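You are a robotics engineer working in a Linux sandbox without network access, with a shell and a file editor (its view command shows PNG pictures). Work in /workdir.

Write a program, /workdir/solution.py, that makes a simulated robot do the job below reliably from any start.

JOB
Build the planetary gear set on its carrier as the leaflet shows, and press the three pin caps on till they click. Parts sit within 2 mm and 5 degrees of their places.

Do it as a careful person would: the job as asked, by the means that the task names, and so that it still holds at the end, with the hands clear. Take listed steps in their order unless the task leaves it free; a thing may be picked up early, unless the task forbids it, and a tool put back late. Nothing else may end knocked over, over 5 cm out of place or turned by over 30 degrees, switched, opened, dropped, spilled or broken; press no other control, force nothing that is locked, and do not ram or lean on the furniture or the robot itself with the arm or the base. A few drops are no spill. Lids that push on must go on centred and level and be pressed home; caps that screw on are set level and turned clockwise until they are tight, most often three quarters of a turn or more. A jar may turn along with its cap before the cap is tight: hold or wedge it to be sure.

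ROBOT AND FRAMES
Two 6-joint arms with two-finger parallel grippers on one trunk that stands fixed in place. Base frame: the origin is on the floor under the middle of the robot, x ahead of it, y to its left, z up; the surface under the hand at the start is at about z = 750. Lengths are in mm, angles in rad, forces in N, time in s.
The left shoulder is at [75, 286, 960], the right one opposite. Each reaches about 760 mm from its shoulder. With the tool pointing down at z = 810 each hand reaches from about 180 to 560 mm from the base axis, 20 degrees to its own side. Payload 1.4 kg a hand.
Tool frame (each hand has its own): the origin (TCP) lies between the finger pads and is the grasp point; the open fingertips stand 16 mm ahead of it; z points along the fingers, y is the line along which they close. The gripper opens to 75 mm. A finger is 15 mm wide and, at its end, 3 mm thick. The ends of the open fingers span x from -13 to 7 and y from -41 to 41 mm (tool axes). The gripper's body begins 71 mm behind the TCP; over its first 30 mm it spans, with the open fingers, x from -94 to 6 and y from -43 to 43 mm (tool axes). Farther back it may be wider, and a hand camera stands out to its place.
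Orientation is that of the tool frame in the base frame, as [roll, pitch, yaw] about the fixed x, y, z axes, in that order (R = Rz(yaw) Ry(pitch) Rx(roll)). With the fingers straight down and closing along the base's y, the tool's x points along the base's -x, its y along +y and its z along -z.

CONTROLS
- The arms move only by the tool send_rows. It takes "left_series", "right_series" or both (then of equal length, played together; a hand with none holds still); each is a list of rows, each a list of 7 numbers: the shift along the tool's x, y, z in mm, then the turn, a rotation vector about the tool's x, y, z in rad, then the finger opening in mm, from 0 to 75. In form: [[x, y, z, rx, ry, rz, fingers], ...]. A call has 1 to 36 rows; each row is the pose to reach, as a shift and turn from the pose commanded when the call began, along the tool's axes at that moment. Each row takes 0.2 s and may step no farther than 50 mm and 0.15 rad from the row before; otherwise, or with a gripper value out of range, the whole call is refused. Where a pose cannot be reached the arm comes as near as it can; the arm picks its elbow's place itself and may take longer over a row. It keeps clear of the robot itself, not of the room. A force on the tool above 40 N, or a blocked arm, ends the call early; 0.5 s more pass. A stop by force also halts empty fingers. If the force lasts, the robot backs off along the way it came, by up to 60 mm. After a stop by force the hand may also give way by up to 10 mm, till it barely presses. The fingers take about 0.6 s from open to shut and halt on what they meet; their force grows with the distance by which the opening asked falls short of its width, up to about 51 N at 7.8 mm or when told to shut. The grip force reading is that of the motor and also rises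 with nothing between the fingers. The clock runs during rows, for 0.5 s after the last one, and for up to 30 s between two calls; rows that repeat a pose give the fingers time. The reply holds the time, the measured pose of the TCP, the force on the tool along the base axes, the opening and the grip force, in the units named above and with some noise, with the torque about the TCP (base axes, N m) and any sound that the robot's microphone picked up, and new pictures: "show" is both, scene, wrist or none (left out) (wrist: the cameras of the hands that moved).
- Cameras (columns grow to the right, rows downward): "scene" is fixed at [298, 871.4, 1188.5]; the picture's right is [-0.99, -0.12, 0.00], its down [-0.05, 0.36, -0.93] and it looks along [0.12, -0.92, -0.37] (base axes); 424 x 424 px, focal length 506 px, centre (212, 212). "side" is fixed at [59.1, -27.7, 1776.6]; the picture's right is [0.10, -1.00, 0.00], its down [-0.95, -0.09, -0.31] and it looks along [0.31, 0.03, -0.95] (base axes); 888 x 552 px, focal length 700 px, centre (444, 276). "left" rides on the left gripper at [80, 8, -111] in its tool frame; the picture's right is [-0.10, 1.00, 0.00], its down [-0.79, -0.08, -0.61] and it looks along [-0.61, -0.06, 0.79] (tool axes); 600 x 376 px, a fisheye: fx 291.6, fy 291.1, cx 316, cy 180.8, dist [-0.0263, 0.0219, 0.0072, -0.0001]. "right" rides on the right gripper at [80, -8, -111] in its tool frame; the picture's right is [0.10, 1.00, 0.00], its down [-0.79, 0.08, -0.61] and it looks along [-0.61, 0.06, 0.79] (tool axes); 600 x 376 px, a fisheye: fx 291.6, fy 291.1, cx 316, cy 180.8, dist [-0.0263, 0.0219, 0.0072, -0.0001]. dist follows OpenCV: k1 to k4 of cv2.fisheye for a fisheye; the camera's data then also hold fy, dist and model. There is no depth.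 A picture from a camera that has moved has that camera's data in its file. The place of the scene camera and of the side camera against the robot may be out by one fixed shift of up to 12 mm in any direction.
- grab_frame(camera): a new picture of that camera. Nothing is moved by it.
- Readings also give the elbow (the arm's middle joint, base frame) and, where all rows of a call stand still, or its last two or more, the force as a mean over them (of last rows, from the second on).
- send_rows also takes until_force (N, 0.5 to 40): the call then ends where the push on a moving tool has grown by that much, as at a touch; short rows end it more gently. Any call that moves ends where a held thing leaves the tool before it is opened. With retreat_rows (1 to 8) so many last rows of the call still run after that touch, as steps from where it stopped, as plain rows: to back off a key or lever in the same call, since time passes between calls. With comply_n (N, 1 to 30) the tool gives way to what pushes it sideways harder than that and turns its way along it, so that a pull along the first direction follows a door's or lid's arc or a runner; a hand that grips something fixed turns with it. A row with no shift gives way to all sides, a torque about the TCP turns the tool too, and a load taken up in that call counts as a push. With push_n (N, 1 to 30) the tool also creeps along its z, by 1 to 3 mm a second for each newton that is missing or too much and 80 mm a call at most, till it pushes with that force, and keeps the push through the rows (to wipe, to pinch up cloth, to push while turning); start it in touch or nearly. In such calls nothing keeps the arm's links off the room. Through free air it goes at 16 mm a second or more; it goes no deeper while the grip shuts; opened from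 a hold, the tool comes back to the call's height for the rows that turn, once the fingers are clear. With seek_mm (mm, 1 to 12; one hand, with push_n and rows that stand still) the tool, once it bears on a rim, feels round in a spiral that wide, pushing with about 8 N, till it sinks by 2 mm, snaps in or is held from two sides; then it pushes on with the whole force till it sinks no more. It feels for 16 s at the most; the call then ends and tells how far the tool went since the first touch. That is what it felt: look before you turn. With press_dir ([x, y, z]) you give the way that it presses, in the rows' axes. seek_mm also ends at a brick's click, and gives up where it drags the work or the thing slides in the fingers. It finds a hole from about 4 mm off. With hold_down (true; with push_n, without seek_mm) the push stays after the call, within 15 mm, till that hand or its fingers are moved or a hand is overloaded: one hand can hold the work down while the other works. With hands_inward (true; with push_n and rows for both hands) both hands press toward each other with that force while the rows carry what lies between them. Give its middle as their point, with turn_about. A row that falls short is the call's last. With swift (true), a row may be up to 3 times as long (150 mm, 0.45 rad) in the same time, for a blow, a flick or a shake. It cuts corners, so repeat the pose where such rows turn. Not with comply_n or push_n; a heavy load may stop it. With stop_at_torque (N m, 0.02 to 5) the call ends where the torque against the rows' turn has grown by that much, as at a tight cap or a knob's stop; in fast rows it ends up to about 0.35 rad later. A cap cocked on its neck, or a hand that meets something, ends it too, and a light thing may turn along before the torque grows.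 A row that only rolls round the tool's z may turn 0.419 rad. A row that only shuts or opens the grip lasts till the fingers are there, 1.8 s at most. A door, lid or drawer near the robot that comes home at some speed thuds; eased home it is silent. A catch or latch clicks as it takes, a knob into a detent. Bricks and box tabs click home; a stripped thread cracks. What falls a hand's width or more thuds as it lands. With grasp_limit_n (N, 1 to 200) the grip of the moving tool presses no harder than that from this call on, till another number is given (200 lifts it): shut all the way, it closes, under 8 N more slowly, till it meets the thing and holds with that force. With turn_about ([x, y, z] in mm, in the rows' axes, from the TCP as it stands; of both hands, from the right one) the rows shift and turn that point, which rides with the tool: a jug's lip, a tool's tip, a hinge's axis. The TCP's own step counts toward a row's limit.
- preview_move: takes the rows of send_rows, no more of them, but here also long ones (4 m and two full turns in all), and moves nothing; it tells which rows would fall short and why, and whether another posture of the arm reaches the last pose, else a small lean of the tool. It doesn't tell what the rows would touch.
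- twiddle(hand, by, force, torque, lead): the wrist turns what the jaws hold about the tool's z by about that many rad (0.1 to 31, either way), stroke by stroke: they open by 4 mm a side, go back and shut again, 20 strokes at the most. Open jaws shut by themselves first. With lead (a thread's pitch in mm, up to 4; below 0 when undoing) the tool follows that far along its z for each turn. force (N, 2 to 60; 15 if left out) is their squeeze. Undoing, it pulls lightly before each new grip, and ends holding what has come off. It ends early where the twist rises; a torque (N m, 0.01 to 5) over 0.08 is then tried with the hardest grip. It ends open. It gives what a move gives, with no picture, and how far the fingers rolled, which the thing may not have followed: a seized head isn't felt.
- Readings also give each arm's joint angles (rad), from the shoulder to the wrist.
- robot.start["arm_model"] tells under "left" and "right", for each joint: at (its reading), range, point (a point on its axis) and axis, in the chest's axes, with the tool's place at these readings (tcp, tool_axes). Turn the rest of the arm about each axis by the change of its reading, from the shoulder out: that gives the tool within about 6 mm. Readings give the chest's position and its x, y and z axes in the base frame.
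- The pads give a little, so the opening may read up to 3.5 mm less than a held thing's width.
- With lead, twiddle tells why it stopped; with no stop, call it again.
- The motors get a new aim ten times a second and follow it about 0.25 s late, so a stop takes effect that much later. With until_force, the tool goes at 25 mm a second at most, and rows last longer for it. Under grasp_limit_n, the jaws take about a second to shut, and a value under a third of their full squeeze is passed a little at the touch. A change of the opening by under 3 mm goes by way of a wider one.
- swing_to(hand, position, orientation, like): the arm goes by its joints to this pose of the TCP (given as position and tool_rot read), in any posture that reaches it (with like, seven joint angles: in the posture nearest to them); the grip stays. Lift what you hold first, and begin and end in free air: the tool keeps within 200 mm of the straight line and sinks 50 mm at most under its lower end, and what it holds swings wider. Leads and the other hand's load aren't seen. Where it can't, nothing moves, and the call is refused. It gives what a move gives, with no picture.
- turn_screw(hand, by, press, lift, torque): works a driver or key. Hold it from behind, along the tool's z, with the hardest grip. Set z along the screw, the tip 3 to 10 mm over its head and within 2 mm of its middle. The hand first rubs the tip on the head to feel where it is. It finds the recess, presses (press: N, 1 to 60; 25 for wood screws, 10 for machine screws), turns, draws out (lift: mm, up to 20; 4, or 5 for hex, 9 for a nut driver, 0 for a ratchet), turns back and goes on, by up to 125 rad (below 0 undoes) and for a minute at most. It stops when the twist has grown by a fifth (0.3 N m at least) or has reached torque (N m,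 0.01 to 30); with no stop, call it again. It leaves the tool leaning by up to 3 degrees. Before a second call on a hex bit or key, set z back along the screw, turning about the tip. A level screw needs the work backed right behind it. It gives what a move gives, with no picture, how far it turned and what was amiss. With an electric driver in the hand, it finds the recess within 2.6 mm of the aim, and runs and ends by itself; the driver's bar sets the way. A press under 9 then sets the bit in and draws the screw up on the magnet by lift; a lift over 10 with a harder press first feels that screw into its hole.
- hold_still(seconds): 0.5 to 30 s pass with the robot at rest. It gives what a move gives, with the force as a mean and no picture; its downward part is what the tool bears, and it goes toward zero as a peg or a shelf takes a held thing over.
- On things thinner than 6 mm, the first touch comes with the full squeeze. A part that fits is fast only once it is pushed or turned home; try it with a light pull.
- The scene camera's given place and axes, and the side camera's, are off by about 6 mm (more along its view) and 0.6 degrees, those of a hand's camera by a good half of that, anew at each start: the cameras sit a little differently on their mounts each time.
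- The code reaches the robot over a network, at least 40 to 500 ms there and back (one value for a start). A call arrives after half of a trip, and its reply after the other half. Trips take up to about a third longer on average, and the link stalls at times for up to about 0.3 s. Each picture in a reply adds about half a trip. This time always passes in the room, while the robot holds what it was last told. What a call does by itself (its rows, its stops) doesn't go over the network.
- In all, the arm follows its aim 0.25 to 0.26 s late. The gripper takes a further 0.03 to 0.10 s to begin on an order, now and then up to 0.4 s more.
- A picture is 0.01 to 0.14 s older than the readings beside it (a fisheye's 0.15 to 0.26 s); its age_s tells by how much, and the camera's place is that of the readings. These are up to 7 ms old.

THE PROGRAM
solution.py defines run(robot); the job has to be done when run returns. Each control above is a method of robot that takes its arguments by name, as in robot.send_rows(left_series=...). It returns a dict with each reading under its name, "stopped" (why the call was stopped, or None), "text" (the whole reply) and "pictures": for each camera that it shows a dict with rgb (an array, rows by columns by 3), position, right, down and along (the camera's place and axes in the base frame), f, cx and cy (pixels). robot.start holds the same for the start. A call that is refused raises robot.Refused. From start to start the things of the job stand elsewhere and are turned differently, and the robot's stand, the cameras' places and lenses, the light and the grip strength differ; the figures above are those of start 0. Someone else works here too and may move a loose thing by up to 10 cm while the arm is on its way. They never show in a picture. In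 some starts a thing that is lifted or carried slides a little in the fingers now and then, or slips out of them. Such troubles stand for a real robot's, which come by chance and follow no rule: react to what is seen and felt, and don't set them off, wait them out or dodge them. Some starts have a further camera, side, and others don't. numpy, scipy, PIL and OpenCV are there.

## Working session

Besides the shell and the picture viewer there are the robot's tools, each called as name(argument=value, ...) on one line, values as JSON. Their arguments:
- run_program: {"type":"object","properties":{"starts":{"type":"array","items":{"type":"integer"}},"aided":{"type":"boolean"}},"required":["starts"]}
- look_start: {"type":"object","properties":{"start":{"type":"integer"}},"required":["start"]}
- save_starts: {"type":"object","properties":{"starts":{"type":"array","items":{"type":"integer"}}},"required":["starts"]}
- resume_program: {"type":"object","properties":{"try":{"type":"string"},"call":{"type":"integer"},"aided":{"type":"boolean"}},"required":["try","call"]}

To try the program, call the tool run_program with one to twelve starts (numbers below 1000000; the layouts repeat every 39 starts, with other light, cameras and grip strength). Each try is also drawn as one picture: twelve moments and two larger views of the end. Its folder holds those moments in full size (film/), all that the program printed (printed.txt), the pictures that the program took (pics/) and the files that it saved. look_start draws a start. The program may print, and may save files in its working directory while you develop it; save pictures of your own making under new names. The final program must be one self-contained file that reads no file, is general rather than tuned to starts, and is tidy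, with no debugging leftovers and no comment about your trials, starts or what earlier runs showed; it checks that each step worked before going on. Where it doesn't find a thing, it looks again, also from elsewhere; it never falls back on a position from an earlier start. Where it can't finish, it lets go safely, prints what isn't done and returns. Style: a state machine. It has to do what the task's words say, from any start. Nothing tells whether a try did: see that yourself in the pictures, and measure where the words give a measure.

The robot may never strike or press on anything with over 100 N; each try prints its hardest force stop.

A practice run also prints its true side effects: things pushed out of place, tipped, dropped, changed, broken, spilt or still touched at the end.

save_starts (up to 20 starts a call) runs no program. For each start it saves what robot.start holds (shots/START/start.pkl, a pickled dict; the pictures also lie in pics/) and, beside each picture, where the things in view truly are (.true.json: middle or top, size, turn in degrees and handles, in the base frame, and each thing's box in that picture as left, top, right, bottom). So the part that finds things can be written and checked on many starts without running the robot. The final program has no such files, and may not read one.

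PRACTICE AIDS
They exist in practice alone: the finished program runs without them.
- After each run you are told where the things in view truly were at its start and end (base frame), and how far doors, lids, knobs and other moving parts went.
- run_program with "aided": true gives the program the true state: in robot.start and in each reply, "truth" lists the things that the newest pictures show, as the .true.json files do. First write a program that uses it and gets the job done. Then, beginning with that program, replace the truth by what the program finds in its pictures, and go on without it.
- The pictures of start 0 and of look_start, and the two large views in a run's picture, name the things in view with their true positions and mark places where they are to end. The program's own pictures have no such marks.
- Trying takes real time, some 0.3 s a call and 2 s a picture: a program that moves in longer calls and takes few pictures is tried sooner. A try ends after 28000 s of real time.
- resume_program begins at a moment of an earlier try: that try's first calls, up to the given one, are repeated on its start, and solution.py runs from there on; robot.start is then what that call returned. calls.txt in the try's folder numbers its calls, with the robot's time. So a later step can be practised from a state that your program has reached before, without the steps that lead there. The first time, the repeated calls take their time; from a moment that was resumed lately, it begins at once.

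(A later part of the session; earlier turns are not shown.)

```bash
cd /workdir; cat src/80_job.py
```

```text
# ---------------------------------------------------------------- the job

PATIENCE = 10               # setbacks borne in one step
MISSES = 6                  # parts of the map that may fail to show before the table is surveyed anew
SURVEYS = 3                 # such surveys for one step
TOLERANCE = 2.0             # how far off its place a part may end
CENTRED = 1.1               # a ring that is farther off is pushed back
MEASURINGS = 5              # of the ring, with a push between one and the next


class Job:
    """The state machine: each state is a method that returns the next one."""

    def __init__(self, robot):
        self.robot, self.world = robot, World()
        self.arms = [Arm(robot, hand, self.world) for hand in HANDS]
        self.steps, self.parked, self.clues = list(LEAFLET), [], []
        self.setbacks = self.misses = self.surveys = self.measurings = 0
        self.carrier = self.part = self.route = self.load = None
        self.ring_error = np.inf

    def run(self):
        state = self.calibrate
        state = resumed(self) or state  # dev
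        while state:
            try:
                checkpoint(self, state)
                state = state()
            except (Setback, self.robot.Refused, np.linalg.LinAlgError) as trouble:
                print("Setback:", trouble)
                note("SETBACK", trouble)
                self.setbacks += 1
                state = self.recover if self.setbacks < PATIENCE + 3 else self.give_up if self.setbacks < PATIENCE + 6 else None

    @property
    def seat(self):
        return self.carrier.pose @ upright(self.steps[0].seat)

    def park(self, arm):
        if arm not in self.parked:
            side = 1 if arm.hand == "left" else -1
            arm.travel(frame(tool_axes(side * 30 * DEG, 10 * DEG), [280, side * 420, 1000]), SAFE_HEIGHT)
            self.parked.append(arm)

    def use(self, arm):
        """Clear the way for this arm."""
        for other in self.arms:
            if other is not arm:
                self.park(other)
        self.parked = [other for other in self.parked if other is not arm]
        return arm

    def look_at(self, arm, target, distance, askew=0.0):
        """Observe a point from above, if the arm can. Returns the parts that it saw."""
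        pose = vantage(arm, target, distance, askew)
        if pose is None:
            return []
        self.use(arm).travel(pose, SAFE_HEIGHT)
        if arm.order < FULL_OPEN:
            arm.grip(FULL_OPEN)
        return observe(arm)

    def all_found(self, kind):
        return sum(part.belief > 1 for part in self.world.of_kind(kind)) >= sum(step.kind is kind for step in self.steps)

    # ------------------------------------------------------------ states

    def calibrate(self):
        for arm in self.arms:
            self.carrier = calibrate_arm(self.use(arm), self.carrier)
        return self.survey

    def survey(self):
        for arm in reversed(self.arms):
            survey_side(self.use(arm), self.surveys)
        for p in sorted(self.world.standing(), key=lambda p: p.kind.name): note("map", p.kind.name, p.pose[:3, 3], "%.1f" % p.belief, p.slant / DEG)  # dev
        return self.choose

    def choose(self):
        """Settle on the part for the next step."""
        if (not self.steps or self.steps[0].kind is SPIDER) and self.ring_error > CENTRED and self.measurings < MEASURINGS:
            return self.centre
        if not self.steps:
            return self.finish
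        if self.setbacks >= PATIENCE:
            return self.give_up
        kind = self.steps[0].kind
        kinds = (kind, FALLEN) if kind is BEARING and not self.all_found(kind) else (kind,)
        self.world.sought = [other for other in LOOSE if other is not FALLEN or other in kinds]
        if self.clues:
            return self.search
        for self.part in self.world.of_kind(*kinds) if self.misses < MISSES else ():
            self.route = plan(self.arms, self.part, self.seat)
            if self.route:
                return self.inspect
        self.misses, self.surveys = 0, self.surveys + 1
        say("SURVEY for", self.steps[0].kind.name)
        return self.survey if self.surveys <= SURVEYS else self.give_up

    def search(self):
        """Look round the place where a part was lost."""
        target = np.array([*self.clues.pop(), TABLE])
        say("SEARCH", self.steps[0].kind.name, target)
        arm = min(self.arms, key=lambda arm: length(target - arm.chain.base) - 80 * (arm not in self.parked))
        for distance, askew in ((300, 0), (260, 45), (260, -45)):
            if not self.all_found(self.steps[0].kind):
                self.look_at(arm, target, distance, askew * DEG)
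        return self.choose

    def inspect(self):
        """Make sure from close by that the part is what and where the map says; a washer's slant takes two views."""
        part, arm, sightings = self.part, self.route.arm, 0
        for askew in (0, 40, -40):
            sightings += part in self.look_at(arm, part.pose[:3, 3], 215, askew * DEG)
            sure = sightings > (part.kind is WASHER) and part.belief > 1.5
            if sure or not part.present:
                break
        note("inspected", part.kind.name, part.pose[:3, 3], "%.1f" % part.belief, part.slant / DEG, sightings)
        self.route = sure and plan(self.arms, part, self.seat)
        if self.route:
            return self.pick
        say("not confirmed", part.kind.name, part.place, "%.1f" % part.belief, sightings)
        part.present, self.clues, self.misses = False, [part.place], self.misses + 1
        return self.choose

    def pick(self):
        r = self.route  # dev
        say("STEP", 15 - len(self.steps), self.part.kind.name, self.part.pose[:3, 3], r.arm.hand, "lean %.0f pick %.0f put %.0f" % (r.pick.lean / DEG, r.pick.heading / DEG, r.put.heading / DEG), "cost %.1f" % r.cost, "" if r.final else "via %s" % r.goal[:2, 3])
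        arm, part = self.use(self.route.arm), self.part
        self.world.failures.append((part.place, self.route.pick.heading))
        self.load = pick_up(arm, self.route.pick, part)
        part.present = False
        self.world.mat.vacate(part)
        arm.relax()
        arm.shift(25 * UP, 6)
        self.load.check()
        self.load.gauge()
        if part.kind is FALLEN:
            self.load = self.load.righted(self.route.put)
        return self.place if self.route.final else self.set_aside

    def set_aside(self):
        pose = set_down(self.load, self.route.put, self.route.goal)
        self.world.parts.append(Part(self.load.kind, pose, belief=5, handed=True))
        self.load = None
        return self.choose

    def place(self):
        load, arm, step = self.load, self.load.arm, self.steps[0]
        self.world.failures.append((self.seat[:2, 3], self.route.put.heading))
        insert(load, self.route.put, self.carrier, step)
        load.release()
        self.load = None
        arm.shift((step.entry - step.seat[2] + 20) * UP, 8)
        return self.check

    def check(self):
        """See that the part has stayed on its seat, from other sides if need be."""
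        step, arm = self.steps[0], self.route.arm
        arm.grip(FULL_OPEN)
        seen = on_seat(arm, self.carrier, step)
        for askew in (0, 50, -50):
            pose = None if seen else vantage(arm, self.seat[:3, 3], 190, askew * DEG)
            if pose is not None:
                say("CHECK AGAIN")
                arm.travel(pose, SAFE_HEIGHT)
                seen = on_seat(arm, self.carrier, step)
        if not seen:
            self.clues = [self.carrier.place]
            raise Setback(f"the {step.kind.name} has not stayed on its seat")
        self.carrier.build_on(self.steps.pop(0))
        self.world.failures.clear()
        self.setbacks = self.misses = self.surveys = self.measurings = 0
        self.ring_error = np.inf
        return self.choose

    def centre(self):
        """The ring has play in its teeth: measure it, and push it back if it is off the carrier's axis."""
        self.measurings += 1
        offset = measure_ring(self.use(self.route.arm), self.carrier)
        say("RING", offset)
        self.ring_error = length(offset)
        if self.ring_error > CENTRED and self.measurings < MEASURINGS:
            arm, start, shift = plan_push(self.arms, self.carrier, offset)
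            push_ring(self.use(arm), start, self.carrier, shift)
        return self.choose

    def recover(self):
        """Get a hand that still holds its part rid of it, and begin the step anew."""
        load = self.load
        if load and load.still_there():
            load.arm.relax()
            self.world.mat.refresh(self.world.standing())
            for spot in islice(free_spots(self.world, load.kind, self.part.place), 12):
                for grip in grips_at(load.arm, load.kind, spot, load.grip.lean, load.grip.side, AROUND, self.world.standing()):
                    self.route = Route(load.arm, load.grip, grip, spot, 0)
                    return self.set_aside
            raise Setback(f"there is no place for the {load.kind.name}")
        if load:
            self.clues, self.load = [self.part.place, load.arm.pose[:2, 3]], None
        for arm in self.arms:
            if not arm.order:
                arm.grip(arm.opening + 2 * FINGER_ROOM)
        return self.choose if self.carrier else self.calibrate

    def give_up(self):
        if self.load:
            load, self.load = self.load, None
            load.arm.descend(raised(load.arm.pose, TABLE - load.arm.pose[2, 3]), free=np.inf)
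            load.release()
        return self.finish

    def finish(self):
        for arm in self.arms:
            self.park(arm)


def run(robot):
    job = Job(robot)
    job.run()
    for step in job.steps:
        print(f"Not done: a {step.kind.name} is not in its place")
    if job.ring_error > TOLERANCE:
        print("Not done: the ring has not been seen centred")
```

```bash
cd /workdir; cat src/70_handle.py
```

```text
# ---------------------------------------------------------------- handling a part

SEATED = 4.0                # a part that stops this near its seat is on it
SNAP_LIMIT = 17.0           # the hardest push on a cap
PUSH_LIMIT = 9.0            # and on the side of the ring
CARRY_GAP = 18.0            # between a carried part and what it passes over
CLEAR_SIGHT = 0.5           # support of a fit that needs no second look
ATTEMPTS = ((0, 0, 0), (0, 0, 1), (2, 0, -1), (-2, 0, 0.5), (0, 1.5, -0.5), (0, -1.5, 0))   # ahead, aside, share of the twist


@dataclass
class Load:
    """A part in the fingers."""
    arm: Arm
    kind: Kind
    grip: Grip
    expected: np.ndarray    # its pose in the tool's frame, from where the fingers closed
    held: np.ndarray        # the same, from pictures
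    support: float = 0.1    # of the fit that this rests on

    def still_there(self):
        return abs(self.arm.opening - self.kind.hold.width + 1) < 4

    def check(self):
        if not self.still_there():
            raise Setback(f"the {self.kind.name} has slipped out")

    def tool_for(self, grip, pose, height=0.0, turn=0.0):
        """The tool's pose that brings the part to this height over a pose."""
        heading = grip.heading + turn
        if self.kind is SPIDER and pose[2, 3] > TABLE + 1:
            heading -= wrapped(yaw_of(frame(tool_axes(grip.heading, grip.lean)) @ self.held) - yaw_of(pose), 2 * np.pi / 3)
        axes = tool_axes(heading, grip.lean)
        return frame(axes, pose[:3, 3] + height * UP - axes @ self.held[:3, 3])

    def gauge(self, view=None):
        """See how the part lies in the fingers, unless an earlier picture has shown that clearly."""
        if self.support < CLEAR_SIGHT:
            view = view or self.arm.look()[0]
            fit = fit_shape(view, self.kind, view.tool @ self.expected, spread_of(2, 0.2, 0.7 * DEG, 2 * DEG), 8)
            moved = change_to(inverse(view.tool) @ fit.pose, self.expected)  # dev
            note("gauge", moved[:3], moved[3:] / DEG, "%.2f %.2f" % (fit.support, fit.seen)); keep("gauge " + self.kind.name, view, (self.kind, fit.pose, "%.2f" % fit.support))
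            if fit.support > self.support + 0.15:
                self.held, self.support = inverse(view.tool) @ fit.pose, fit.support

    def watch(self, carrier=None):
        """See whether the part has slid down in the fingers and, in the same picture, where the hand is over the carrier."""
        self.check()
        kind, view = self.kind, self.arm.look()[0]
        self.gauge(view)
        pose, spread = view.tool @ self.held, spread_of(0.3, 2, 0.7 * DEG, 1 * DEG)
        slides = np.arange(0, np.clip(kind.height - kind.hold.tips - 3, 1, 10), 3)
        fits = [fit_shape(view, kind, raised(pose, -slide), spread, 2) for slide in slides]
        fit = max(fits, key=lambda fit: fit.support - 0.12 * (pose[2, 3] - fit.pose[2, 3] > 3.5))
        items = [(self.kind, fit.pose, "%.2f" % fit.support)]  # dev
        note("held", " ".join("%.1f:%.2f" % (f.pose[2, 3] - pose[2, 3], f.support) for f in fits), change_to(fit.pose, pose)[:2], change_to(fit.pose, pose)[3:] / DEG)
        if fit.support > 0.18 and pose[2, 3] - fit.pose[2, 3] > 3.5:
            self.held, self.support = inverse(view.tool) @ fit.pose, fit.support
            say("SLID")
        if carrier:
            fit = take_bearings(self.arm, view, carrier, kind, view.tool @ self.held)
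            keep("held " + self.kind.name, view, *items, (carrier.shape, fit.pose, "%.2f" % fit.support))
            if fit.seen > 0.1 and fit.support < 0.15:
                raise Setback("the carrier is not where it was")

    def righted(self, grip):
        """A fallen bearing as the upright one that it is once the hand has leant over to this grip."""
        axes = tool_axes(0, self.grip.lean - np.sign(self.grip.lean) * np.pi / 2).T
        held = frame(axes, carry(self.held, BEARING.radius * UP) - axes[:, 2] * BEARING.height / 2)
        return Load(self.arm, BEARING, grip, held, held, support=1.0)

    def bring(self, goal):
        """Carry the part to a pose of the tool, slowly and low, so that it has not far to fall if it slips."""
        arm, mat = self.arm, self.arm.world.mat
        underside = polar(self.kind.radius * np.array([[0.5], [1]]), AROUND).reshape(-1, 3)
        points, skyline = np.vstack([hand_points(arm.opening), carry(self.held, underside)]), mat.skyline(arm.world.standing())

        def rise(pose):
            places = carry(pose, points)
            return np.max(mat.at(skyline, places) - places[:, 2]) + CARRY_GAP + 1.5 * self.kind.hold.sag

        arm.travel(goal, self.grip.carry_height, 20, rise)

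    def release(self):
        self.arm.relax(self.kind.hold.weight * self.still_there(), self.held[:3, 3])
        self.arm.grip(max(self.kind.hold.width, self.arm.opening) + 8)


def pick_up(arm, grip, part):
    """Close the fingers on a part where a last look shows it."""
    kind = part.kind
    seen = part.pose if part.perched else upright([*part.place, TABLE], yaw_of(part.pose))
    arm.order = kind.hold.width + 2 * FINGER_ROOM
    arm.travel(raised(grip.pose(seen), kind.height - kind.hold.tips + 17 + 12 * part.aslant), SAFE_HEIGHT)
    if not part.aslant:
        view, _ = arm.look()
        fit = fit_shape(view, kind, seen, spread_of(4, 0.5, 0.5 * DEG, 3 * DEG), 10)
        keep("pre " + kind.name, view, (kind, fit.pose, "%.2f" % fit.support))
        note("pregrasp", kind.name, change_to(fit.pose, seen)[:3], "%.2f %.2f" % (fit.support, fit.seen))
        if fit.support < 0.22:
            raise Setback(f"the {kind.name} is no longer there")
        seen = upright([*fit.pose[:2, 3], seen[2, 3]], yaw_of(fit.pose))
    goal = grip.pose(seen)
    if kind is WASHER:
        arm.descend(raised(goal, -6), free=10, push=2.5, sway=1.2)
    elif arm.descend(goal, sway=1.5) > 4:
        raise Setback(f"the fingers met something on their way round the {kind.name}")
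    held = inverse(arm.pose) @ seen
    held[1, 3] = grip.side * kind.hold.aside
    if kind is RING:
        held[0, 3] = (inverse(goal) @ seen)[0, 3] - 4
    load = Load(arm, kind, grip, held, held)
    arm.grip(0)
    note("gripped", arm.opening, change_to(arm.pose, goal)[:3], "held", load.held[:3, 3])
    if not load.still_there():
        load.release()
        raise Setback(f"the fingers did not close on the {kind.name}")
    if kind is not CAP:     # which cannot be told from its shadow until it is lifted
        load.gauge()
    return load


def set_down(load, grip, spot):
    """Stand the part on the table. Returns its pose."""
    arm = load.arm
    load.bring(load.tool_for(grip, spot, 22 + load.kind.hold.sag))
    load.watch()
    arm.descend(load.tool_for(grip, spot, -6), free=10, push=2, sway=1.2, point=load.held[:3, 3])
    load.check()
    pose = arm.pose @ load.held
    load.release()
    return upright([*pose[:2, 3], TABLE], yaw_of(pose))


def feel_for_pin(load, hover):
    """Push a part with a wide bore against the pin inside it from three sides. Returns how far off the pin is."""
    arm, point = load.arm, load.held[:3, 3]
    arm.descend(hover, free=11, point=point)
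    wanted, places = arm.reading_for(hover), []
    for way in polar(1, np.arange(3) * 2 * np.pi / 3):
        arm.wiggle(arm.pushing(shifted(wanted, 4 * way), 1.2 * way - UP, point))
        places.append(carry(arm.reading, point) - carry(wanted, point))
    note("felt", *places, np.mean(places, 0))
    return np.mean(places, 0) * [1, 1, 0]


def lower(load, goal, free):
    """Lower the part towards a goal, rocking it wherever it is held up. Returns the height at which it ends."""
    arm, point, hold, stalls = load.arm, load.held[:3, 3], load.kind.hold, 0
    height = arm.descend(goal, free, point=point)
    while height > SEATED + 3 and stalls < 2:
        say("  blocked at %.1f" % (height - 3), change_to(arm.pose, raised(goal, 3))[:2])
        before, height = height, arm.rock(goal, point, hold.tilt * DEG, hold.twist * DEG)
        if height < before - 2.5:
            height = arm.descend(goal, np.inf, point=point)
        else:
            stalls += 1
    load.check()
    return height


def press(load):
    """Push a cap down until it clicks. Returns whether it did."""
    arm = load.arm
    level = arm.reading
    for force in np.arange(6, SNAP_LIMIT, 2.5):
        if not arm.clicked:
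            arm.send(arm.line_to(arm.pushing(level, -force * UP, load.held[:3, 3]), 3))
            note("press", force, arm.pose[:3, 3], arm.force)
    return arm.clicked


def insert(load, grip, carrier, step):
    """Lower the part onto its seat; where it does not go in, lift it and try a little aside."""
    arm, kind, entry = load.arm, load.kind, step.entry - step.seat[2]
    load.bring(load.tool_for(grip, carrier.pose @ upright(step.seat), min(HOVER, entry + 34)))
    arm.clicked = False
    for ahead, aside, turn in ATTEMPTS:
        load.watch(carrier)
        arm.descend(load.tool_for(grip, carrier.pose @ upright(step.seat), entry + 8))
        load.watch(carrier)
        seat, turn = carrier.pose @ upright(step.seat), turn * kind.hold.twist * DEG
        target, free = shifted(seat, spin(grip.heading * UP) @ [ahead, aside, 0]), entry + 4
        if kind is PLANET:
            target, free = shifted(seat, feel_for_pin(load, load.tool_for(grip, seat, 23, turn))), np.inf
        goal = load.tool_for(grip, target, -3, turn)
        height = lower(load, goal, free) - 3
        say("  lowered to %.1f" % height, change_to(arm.pose, load.tool_for(grip, seat, 0, turn))[:3], arm.force)
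        if height < SEATED and (kind is not CAP or press(load)):
            return
        arm.relax()
        arm.wiggle(raised(arm.aim, entry + 20 + kind.hold.sag - height))
    raise Setback(f"the {kind.name} does not go in")


def on_seat(arm, carrier, step):
    """Whether a new picture shows the step's part on its seat. A planet is known by the washer that it hides."""
    kind, view = step.kind, arm.look()[0]
    base = take_bearings(arm, view, carrier, kind, carrier.pose @ upright(step.seat))
    seat = base.pose @ upright(step.seat)
    if kind is PLANET:
        washer = carry(seat, polar(10.3, AROUND))
        orange = sample(view.cues()[..., TopView.ORANGE], view.project(washer))
        note("seated?", kind.name, "base %.2f" % base.support, "shown %.2f orange %.2f" % (view.shows(washer).mean(), np.mean(orange > 0.5)))
        keep("after " + kind.name, view, (carrier.shape, base.pose), (kind, seat))
        return view.shows(washer).mean() > 0.6 and np.mean(orange > 0.5) < 0.1
    fit = fit_shape(view, kind, seat, spread_of(0.3, 1.5, 0.5 * DEG, 1 * DEG), 2, [(base.pose, carrier.shape.solids)])
    note("seated?", kind.name, "base %.2f" % base.support, "%.1f:%.2f %.2f" % (fit.pose[2, 3] - seat[2, 3], fit.support, fit.seen))
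    keep("after " + kind.name, view, (carrier.shape, base.pose), (kind, fit.pose, "%.2f" % fit.support))
    return fit.support > 0.25 and fit.pose[2, 3] - seat[2, 3] < SEATED


def sight_core(arm, carrier):
    """A new view, and the carrier's pose in it by what lies within the ring."""
    view = arm.look()[0]
    pose = take_bearings(arm, view, carrier, RING, carrier.pose).pose
    core = fit_shape(view, carrier.shape.core, upright(pose[:3, 3], yaw_of(pose)), spread_of(3, 2, 0.3 * DEG, 2 * DEG), 7)
    keep("core", view, (carrier.shape.core, core.pose, "%.2f" % core.support))
    if core.support < 0.2:
        raise Setback("the gears do not show clearly")
    return view, core.pose


def measure_ring(arm, carrier):
    """The ring's offset from the carrier's axis, from two views; each is surest across its line of sight."""
    weights, total = np.zeros((3, 3)), np.zeros(3)
    for askew in (45, -45):
        pose = vantage(arm, carrier.pose[:3, 3] + RING.height * UP, 220, askew * DEG)
        if pose is not None:
            arm.travel(pose, SAFE_HEIGHT)
            view, core = sight_core(arm, carrier)
            ring = fit_shape(view, replace(carrier.shape, edges=RING_OUTLINE), core, spread_of(3, 0.02, 0.01 * DEG, 2 * DEG), 7)
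            across = unit(np.cross(UP, view.eye - core[:3, 3]))
            note("ring off", (ring.pose - core)[:2, 3], "%.2f" % ring.support, across); keep("ring off", view, (carrier.shape.core, core), (replace(carrier.shape, edges=RING_OUTLINE), ring.pose))
            weight = (np.outer(across, across) + 0.3 * np.eye(3)) * ring.good(0.3, 0.2)
            weights, total = weights + weight, total + weight @ (ring.pose - core)[:3, 3]
    if not weights.any():
        raise Setback("there is no clear view of the ring")
    return np.linalg.solve(weights, total) * [1, 1, 0]


def push_ring(arm, start, carrier, shift):
    """Push the ring along with the back of a finger, ever harder, but never aiming farther on than it has yet to go."""
    way, arm.order = unit(shift), 0.0
    arm.travel(raised(start, 28), SAFE_HEIGHT)
    take_bearings(arm, arm.look()[0], carrier, RING, carrier.pose)
    if arm.descend(start, sway=1.5) > 5:
        raise Setback("the fingers met something beside the ring")
    back, touch = arm.aim, arm.reading_for(shifted(start, RUN_UP * way))
    softness, force, places = (arm.pushing(touch, way, FINGERTIP) - touch)[:3, 3] @ way, 1.2, []
    while force < PUSH_LIMIT:
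        arm.send(arm.line_to(arm.pushing(touch, force * way, FINGERTIP), 2))
        view, core = sight_core(arm, carrier)
        places.append((view.tool - core)[:3, 3] @ way)
        left = length(shift) - (places[-1] - np.median(places[:4]))
        note("force %.1f" % force, "place %.2f" % places[-1], "left %.2f" % left, "lead %.1f" % ((arm.aim - arm.reading)[:3, 3] @ way), arm.force)
        if left < 0.3:
            break
        force += np.clip(left, 0.8, 2.5) / softness
    arm.send(arm.line_to(back, 4))
    arm.shift(40 * UP, 8)
    arm.grip(FULL_OPEN)
```

```bash
cd /workdir; cat src/10_base.py src/20_shapes.py
```

```text
"""Build the planetary gear set on its carrier and press the three pin caps home.

The hand cameras find the parts and, as a by-product, calibrate the arms. Every part
is picked, measured in the fingers, lined up with the carrier in the same picture,
lowered by touch and checked. Lengths are in mm, angles in rad, forces in N.
"""
from dataclasses import dataclass, field, replace
from itertools import islice, product

import cv2
import numpy as np
from scipy.spatial.transform import Rotation

HANDS = ("left", "right")
TABLE = 750.0
UP = np.array([0.0, 0.0, 1.0])
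DEG = np.pi / 180
FULL_OPEN = 75.0
SAFE_HEIGHT = 872.0                         # of the empty tool while it travels
FINGERTIP = np.array([7.0, 0.0, 16.0])      # the fingers' leading corner, tool frame
STAND_FRONT, STAND_TOP = 165.0, 864.0       # the slab that the arms stand on, with a margin
EASY_ELBOW, STRAIGHTEST_ELBOW = 0.9, 0.55   # a stretched arm is hard to steer


# ---------------------------------------------------------------- rigid motions

def frame(axes=np.eye(3), at=(0, 0, 0)):
    pose = np.eye(4)
    pose[:3, :3], pose[:3, 3] = axes, at
    return pose


def spin(vector):
    return cv2.Rodrigues(np.asarray(vector, float))[0]


def upright(at, yaw=0.0):
    return frame(spin(yaw * UP), at)


def inverse(pose):
    return frame(pose[:3, :3].T, -pose[:3, :3].T @ pose[:3, 3])


def carry(pose, points):
    return np.asarray(points, float) @ pose[:3, :3].T + pose[:3, 3]


def nudged(pose, change):
    """The pose shifted by change[:3] and turned on the spot by change[3:], in outer axes."""
    return frame(spin(change[3:]) @ pose[:3, :3], pose[:3, 3] + change[:3])


def shifted(pose, offset):
    return frame(pose[:3, :3], pose[:3, 3] + offset)


def raised(pose, height):
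    return shifted(pose, height * UP)


def change_to(goal, pose):
    """The change that nudges pose onto goal."""
    turn = Rotation.from_matrix(goal[:3, :3] @ pose[:3, :3].T).as_rotvec()
    return np.r_[goal[:3, 3] - pose[:3, 3], turn]


def stride(goal, pose, pace):
    """How many rows it takes from a pose to goal."""
    change = change_to(goal, pose)
    return max(length(change[:3]) / pace, length(change[3:]) / 0.1)


def straight(start, goal, pace):
    """The rows' poses from start to goal."""
    count = int(stride(goal, start, pace)) + 1
    return [nudged(start, change_to(goal, start) * k / count) for k in range(1, count + 1)]


def lever(offsets):
    """How points at these offsets from a pose's origin move with a change of the pose."""
    offsets = np.atleast_2d(offsets)
    turning = np.cross(np.eye(3), offsets[:, None]).transpose(0, 2, 1)
    return np.concatenate([np.broadcast_to(np.eye(3), turning.shape), turning], 2)


def tool_axes(heading, lean):
    """Fingers down and closing level, their tips leaning towards the heading."""
    return spin(heading * UP) @ spin([0, -lean, 0]) @ np.diag([-1.0, 1, -1])


def yaw_of(pose):
    return np.arctan2(pose[1, 0] - pose[0, 1], pose[0, 0] + pose[1, 1])


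def turn_from_upright(axis):
    return unit(np.cross(UP, axis)) * np.arccos(np.clip(axis[2], -1, 1))


def wrapped(angle, period=2 * np.pi):
    return (angle + period / 2) % period - period / 2


def polar(radius, angle, z=0.0):
    return np.stack(np.broadcast_arrays(radius * np.cos(angle), radius * np.sin(angle), z), -1)


def length(vectors):
    return np.sqrt(np.einsum("...i,...i", vectors, vectors))


def unit(vectors):
    return vectors / (length(vectors)[..., None] + 1e-12)


class Chain:
    """An arm's kinematics as its motors read them."""
    JOINTS = [0, 1, 3, 4, 5, 6]

    def __init__(self, start, hand):
        model = start["arm_model"][hand]
        chest = np.round(start["chest position"], -1)
        self.axes = unit(np.array(model["axis"], float)[self.JOINTS])
        self.points = np.array(model["point"])[self.JOINTS] + chest
        self.home = np.array(model["at"])[self.JOINTS]
        self.limits = np.array(model["range"])[self.JOINTS]
        axes = Rotation.from_matrix(np.array(model["tool_axes"]).T).as_matrix()
        self.tool = frame(axes, model["tcp"] + chest)
        self.base = self.points[0]

    def forward(self, angles):
        """The tool's pose and the matrix of its changes with the joint angles."""
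        pose, axes, points = np.eye(4), [], []
        for axis, point, turn in zip(self.axes, self.points, angles - self.home):
            axes.append(pose[:3, :3] @ axis)
            points.append(carry(pose, point))
            turned = spin(axis * turn)
            pose = pose @ frame(turned, point - turned @ point)
        pose = pose @ self.tool
        return pose, np.vstack([np.cross(axes, pose[:3, 3] - points).T, np.transpose(axes)])

    def solve(self, goal, guess=None):
        """Joint angles for a tool pose, or None if there are none."""
        if guess is None:
            out = carry(goal, [-44, 0, -240]) - self.base
            bearing, heading = np.arctan2(out[1], out[0]), np.arctan2(goal[1, 1], goal[0, 1]) - np.pi / 2
            guess = [-bearing, 0.5, 1.6, 0.8, np.pi / 2, wrapped(heading - bearing)]
        angles = np.array(guess, float)
        for _ in range(16):
            pose, slopes = self.forward(angles)
            step = np.linalg.solve(slopes, change_to(goal, pose))
            angles += step / max(1.0, np.abs(step).max() / 0.4)
            if np.abs(step).max() < 1e-4:
                return wrapped(angles)
            angles[2] = max(angles[2], 0.1)
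        return None

    def slack(self, angles):
        """How far the joints are from their limits and the elbow from straight."""
        if angles is None:
            return -1.0
        return min((angles - self.limits[:, 0]).min(), (self.limits[:, 1] - angles).min(), angles[2] - STRAIGHTEST_ELBOW)


# ---------------------------------------------------------------- the parts

@dataclass(frozen=True)
class Edge:
    """A visible edge of a round feature, in the frame of its part (origin mid-underside).

    With a top it is the outline of a wall from z to top, otherwise a rim at z, of which
    only the near (half = 1) or the far half (-1) may show. The picture gets darker (-1)
    or brighter (1) going outwards over it, or either (0).
    """
    radius: float
    z: float
    outwards: int = 0
    half: int = 0
    top: float = None
    at: tuple = (0.0, 0.0)
    arm_end: bool = False   # only the half away from the part's axis exists

    def moved(self, offset):
        return replace(self, z=self.z + offset[2], top=self.top and self.top + offset[2],
                       at=tuple(self.at + np.asarray(offset[:2])))

    def trace(self, eye):
        """Points along the edge as seen from eye, with its outward normals and tangents."""
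        towards = np.arctan2(eye[1] - self.at[1], eye[0] - self.at[0])
        if self.top is None:
            count = int(np.clip(4 * self.radius, 20, 160))
            angles = (np.arange(count) + 0.5) * 2 * np.pi / count
            angles = towards + angles[self.half * np.cos(angles) >= 0.15 * abs(self.half)]
            if self.arm_end:
                angles = angles[polar(1, angles)[:, :2] @ self.at > 0]
            heights, tangents = self.z, polar(1, angles + np.pi / 2)
        else:
            count = int((self.top - self.z) / 2) + 1
            aside = np.arccos(min(1.0, self.radius / length(eye[:2] - self.at)))
            angles = np.repeat([towards - aside, towards + aside], count)
            heights, tangents = np.tile(np.linspace(self.z, self.top, count), 2), np.tile(UP, (2 * count, 1))
        return polar(self.radius, angles, heights) + [*self.at, 0], polar(1, angles), tangents


class FallenEdge(Edge):
    """An edge of a bearing that lies on its side, along x."""
    TOPPLED = frame(spin([0, np.pi / 2, 0]), [-10, 0, 8])

    def trace(self, eye):
        points, *directions = super().trace(carry(inverse(self.TOPPLED), eye))
        return carry(self.TOPPLED, points), *(np.array(directions) @ self.TOPPLED[:3, :3].T)


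@dataclass(frozen=True)
class Solid:
    """An upright cylinder or tube that hides what lies behind it and is in the fingers' way."""
    radius: float
    z: float
    top: float
    inner: float = -np.inf
    at: tuple = (0.0, 0.0)

    def moved(self, offset):
        return replace(self, z=self.z + offset[2], top=self.top + offset[2], at=tuple(self.at + np.asarray(offset[:2])))

    def hides(self, points, eye):
        """Which points it hides from eye; those on its own surface get no margin."""
        sight, centre = eye - points, self.at - points[:, :2]
        margin = np.where(length(centre) > self.radius + 1.5, 1.0, -1.0)
        enter, leave = ((z - points[:, 2]) / sight[:, 2] for z in (self.z - margin, self.top + margin))
        enter = np.maximum(enter, 0)
        closest = np.clip((centre * sight[:, :2]).sum(1) / (sight[:, :2] ** 2).sum(1), enter, leave)
        near, *ends = (length(centre - along[:, None] * sight[:, :2]) for along in (closest, enter, leave))
        return (points[:, 2] < self.top - 0.6) & (near < self.radius + margin) & (np.maximum(*ends) > self.inner)

    def clearance(self, points):
        distance = length(points[:, :2] - self.at)
        return np.maximum(np.maximum(distance - self.radius, self.inner - distance), points[:, 2] - self.top).min()


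@dataclass(frozen=True)
class Hold:
    """How a part is gripped."""
    width: float
    tips: float             # height of the fingertips over the part's underside
    tilt: float             # degrees by which it is rocked where it does not go in
    twist: float = 0.0      # and turned to and fro
    aside: float = 0.0      # distance of the grip from the part's axis
    weight: float = 0.0     # where that is enough to make the hand sink
    short: float = 0.0      # by how much leaning fingers stop short of the part's middle

    @property
    def sag(self):
        return 3.0 * self.weight


@dataclass(frozen=True)
class Kind:
    name: str
    count: int
    radius: float
    height: float
    edges: tuple
    solids: tuple = ()
    hold: Hold = None

    @property
    def core(self):
        """The shape without the carrier's and the ring's rims, which are easily taken for each other."""
        return replace(self, edges=tuple(edge for edge in self.edges if edge.radius < 50))


def at_pins(*features, reach=1.0):
    return tuple(f.moved(pin * reach) for pin in PINS for f in features)


PINS = polar(33.0, np.arange(3) * 2 * np.pi / 3)
DISC_HEIGHT = 30.0          # of the carrier's face, the origin of its frame, over the table
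PIN_TOP, POST_TOP = 35.0, 26.0

CARRIER = Kind("carrier", 1, 58, PIN_TOP,
               (Edge(58.1, 0, -1), Edge(10.9, 1.7), Edge(6, 4, top=23), Edge(6, 24.6, half=1), Edge(4.6, POST_TOP))
               + at_pins(Edge(4.9, 2, top=20), Edge(4.9, 0, 1, 1), Edge(4, 24.5, top=32), Edge(4, 33.8, half=1),
                         Edge(2.8, PIN_TOP)),
               (Solid(58, -30, -1), Solid(6, 0, POST_TOP))
               + at_pins(Solid(4.9, 0, 22), Solid(4, 22, PIN_TOP)))
WASHER = Kind("washer", 3, 12, 2, (Edge(12, 2), Edge(5.1, 2)), (Solid(12, 0, 0.8),), Hold(24, 0, 9))
BEARING = Kind("bearing", 3, 8, 20, (Edge(8, 20, -1), Edge(5, 19.8, 1), Edge(7.6, 1, 0, 1), Edge(7.7, 2, top=17)),
               (Solid(8, 0, 20),), Hold(16, 7, 5))
FALLEN = Kind("fallen bearing", 1, 12, 16, (FallenEdge(8, 0, 0, 1), FallenEdge(8, 20, 0, 1), FallenEdge(7.8, 1.5, top=18.5)),
              (Solid(16, 0, 2), Solid(5, 0, 13)), Hold(16, 2.5, 0, short=4))
SUN = Kind("sun", 1, 20, 46, (Edge(10.9, 46), Edge(6.3, 46, 1), Edge(10.9, 22, top=44), Edge(10.9, 20, 0, 1)),
           (Solid(19.5, 0, 20), Solid(11, 20, 46)), Hold(22, 28, 4))
PLANET = Kind("planet", 3, 16.5, 20, (Edge(8.15, 19.6, 1),), (Solid(16.5, 0, 20),), Hold(32.5, 7, 3, 6))
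RING = Kind("ring", 1, 57, 19, (Edge(57, 19, -1),), (Solid(57, 0, 19, 46),), Hold(10, 5, 1.5, 4, 52, 4))
RING_OUTLINE = (Edge(57, 19, 0, -1), Edge(57, 2, top=17))      # what stands out clearly once it is seated
SPIDER = Kind("spider", 1, 44, 16,
              (Edge(16.9, 16, -1), Edge(12.2, 16, 1)) + at_pins(Edge(3.9, 4, 1), Edge(10.9, 4, -1, arm_end=True)),
              (Solid(17, 0, 16),) + at_pins(Solid(11, 0, 4)) + at_pins(Solid(11, 0, 4), reach=0.65), Hold(34, 6, 3, 2))
CAP = Kind("cap", 3, 8, 11, (Edge(8.1, 11, 0, -1), Edge(7.9, 1.2, 0, 1), Edge(8, 1.5, top=9.5)), (Solid(8, 0, 11),), Hold(16, 3, 4))
LOOSE = (RING, SPIDER, SUN, PLANET, WASHER, BEARING, FALLEN, CAP)      # in the order in which they are looked for


@dataclass(frozen=True)
class Step:
    """One part's place on the carrier, and the height at which it first meets something there."""
    kind: Kind
    seat: tuple
    entry: float


def on_pins(kind, z, entry):
    return tuple(Step(kind, tuple(pin + z * UP), entry) for pin in PINS)


LEAFLET = (*on_pins(WASHER, 0, PIN_TOP), *on_pins(BEARING, 2, PIN_TOP), Step(SUN, (0, 0, 2), POST_TOP),
           *on_pins(PLANET, 2, PIN_TOP), Step(RING, (0, 0, 0), 22), Step(SPIDER, (0, 0, 22.5), 48),
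           *on_pins(CAP, 26.5, PIN_TOP))

# One finger's corners and the stretches of its outline; y counts outwards from its pad.
FINGER = np.array([[7, 0, 16], [7, 3, 16], [-7, 0, 16], [-7, 3, 16], [6, 7.5, -7], [-23, 7.5, -7], [-23, 0, -7],
                   [6, 26, -48], [-50, 26, -45], [6, 27, -66], [6, 0, -66], [-50, 0, -45], [-55, 0, -66]], float)
FINGER_OUTLINE = (([7, 2.9, 14.5], [6.3, 6.55, -4], 14), ([5.9, 9.35, -11], [5.5, 18.6, -35], 6),
                  ([-6.8, 0, 14.5], [-28.5, 0, -14], 14), ([7, 0.4, 16], [7, 2.3, 16], 4))


def finger_points(points, opening, side):
    return (np.asarray(points) + [0, opening / 2, 0]) * [1, side, 1]


def hand_points(opening):
    """Points on the fingers, the gripper's body and its camera, in the tool frame."""
    finger = []
    for z in (16, 11, 6, 1, -4, -9, -15, -22, -30, -39, -48, -58):
        back, thick = np.interp(z, [-66, -45, -14, 16], [-55, -50, -28, -7]), np.interp(z, [-48, -35, -4, 16], [26, 19, 6.5, 3])
        finger += [(x, y, z) for x in np.linspace(back, 7, int((7 - back) / 6) + 1) for y in (0, thick)]
    body = [(x, y, -70) for x in np.linspace(-94, 6, 6) for y in np.linspace(-50, 50, 6)]
    camera = [(x, y, z) for x in (40, 68, 94) for y in (-22, 0, 22) for z in (-99, -126)]
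    return np.vstack([finger_points(finger, opening, -1), finger_points(finger, opening, 1), body, camera])
```

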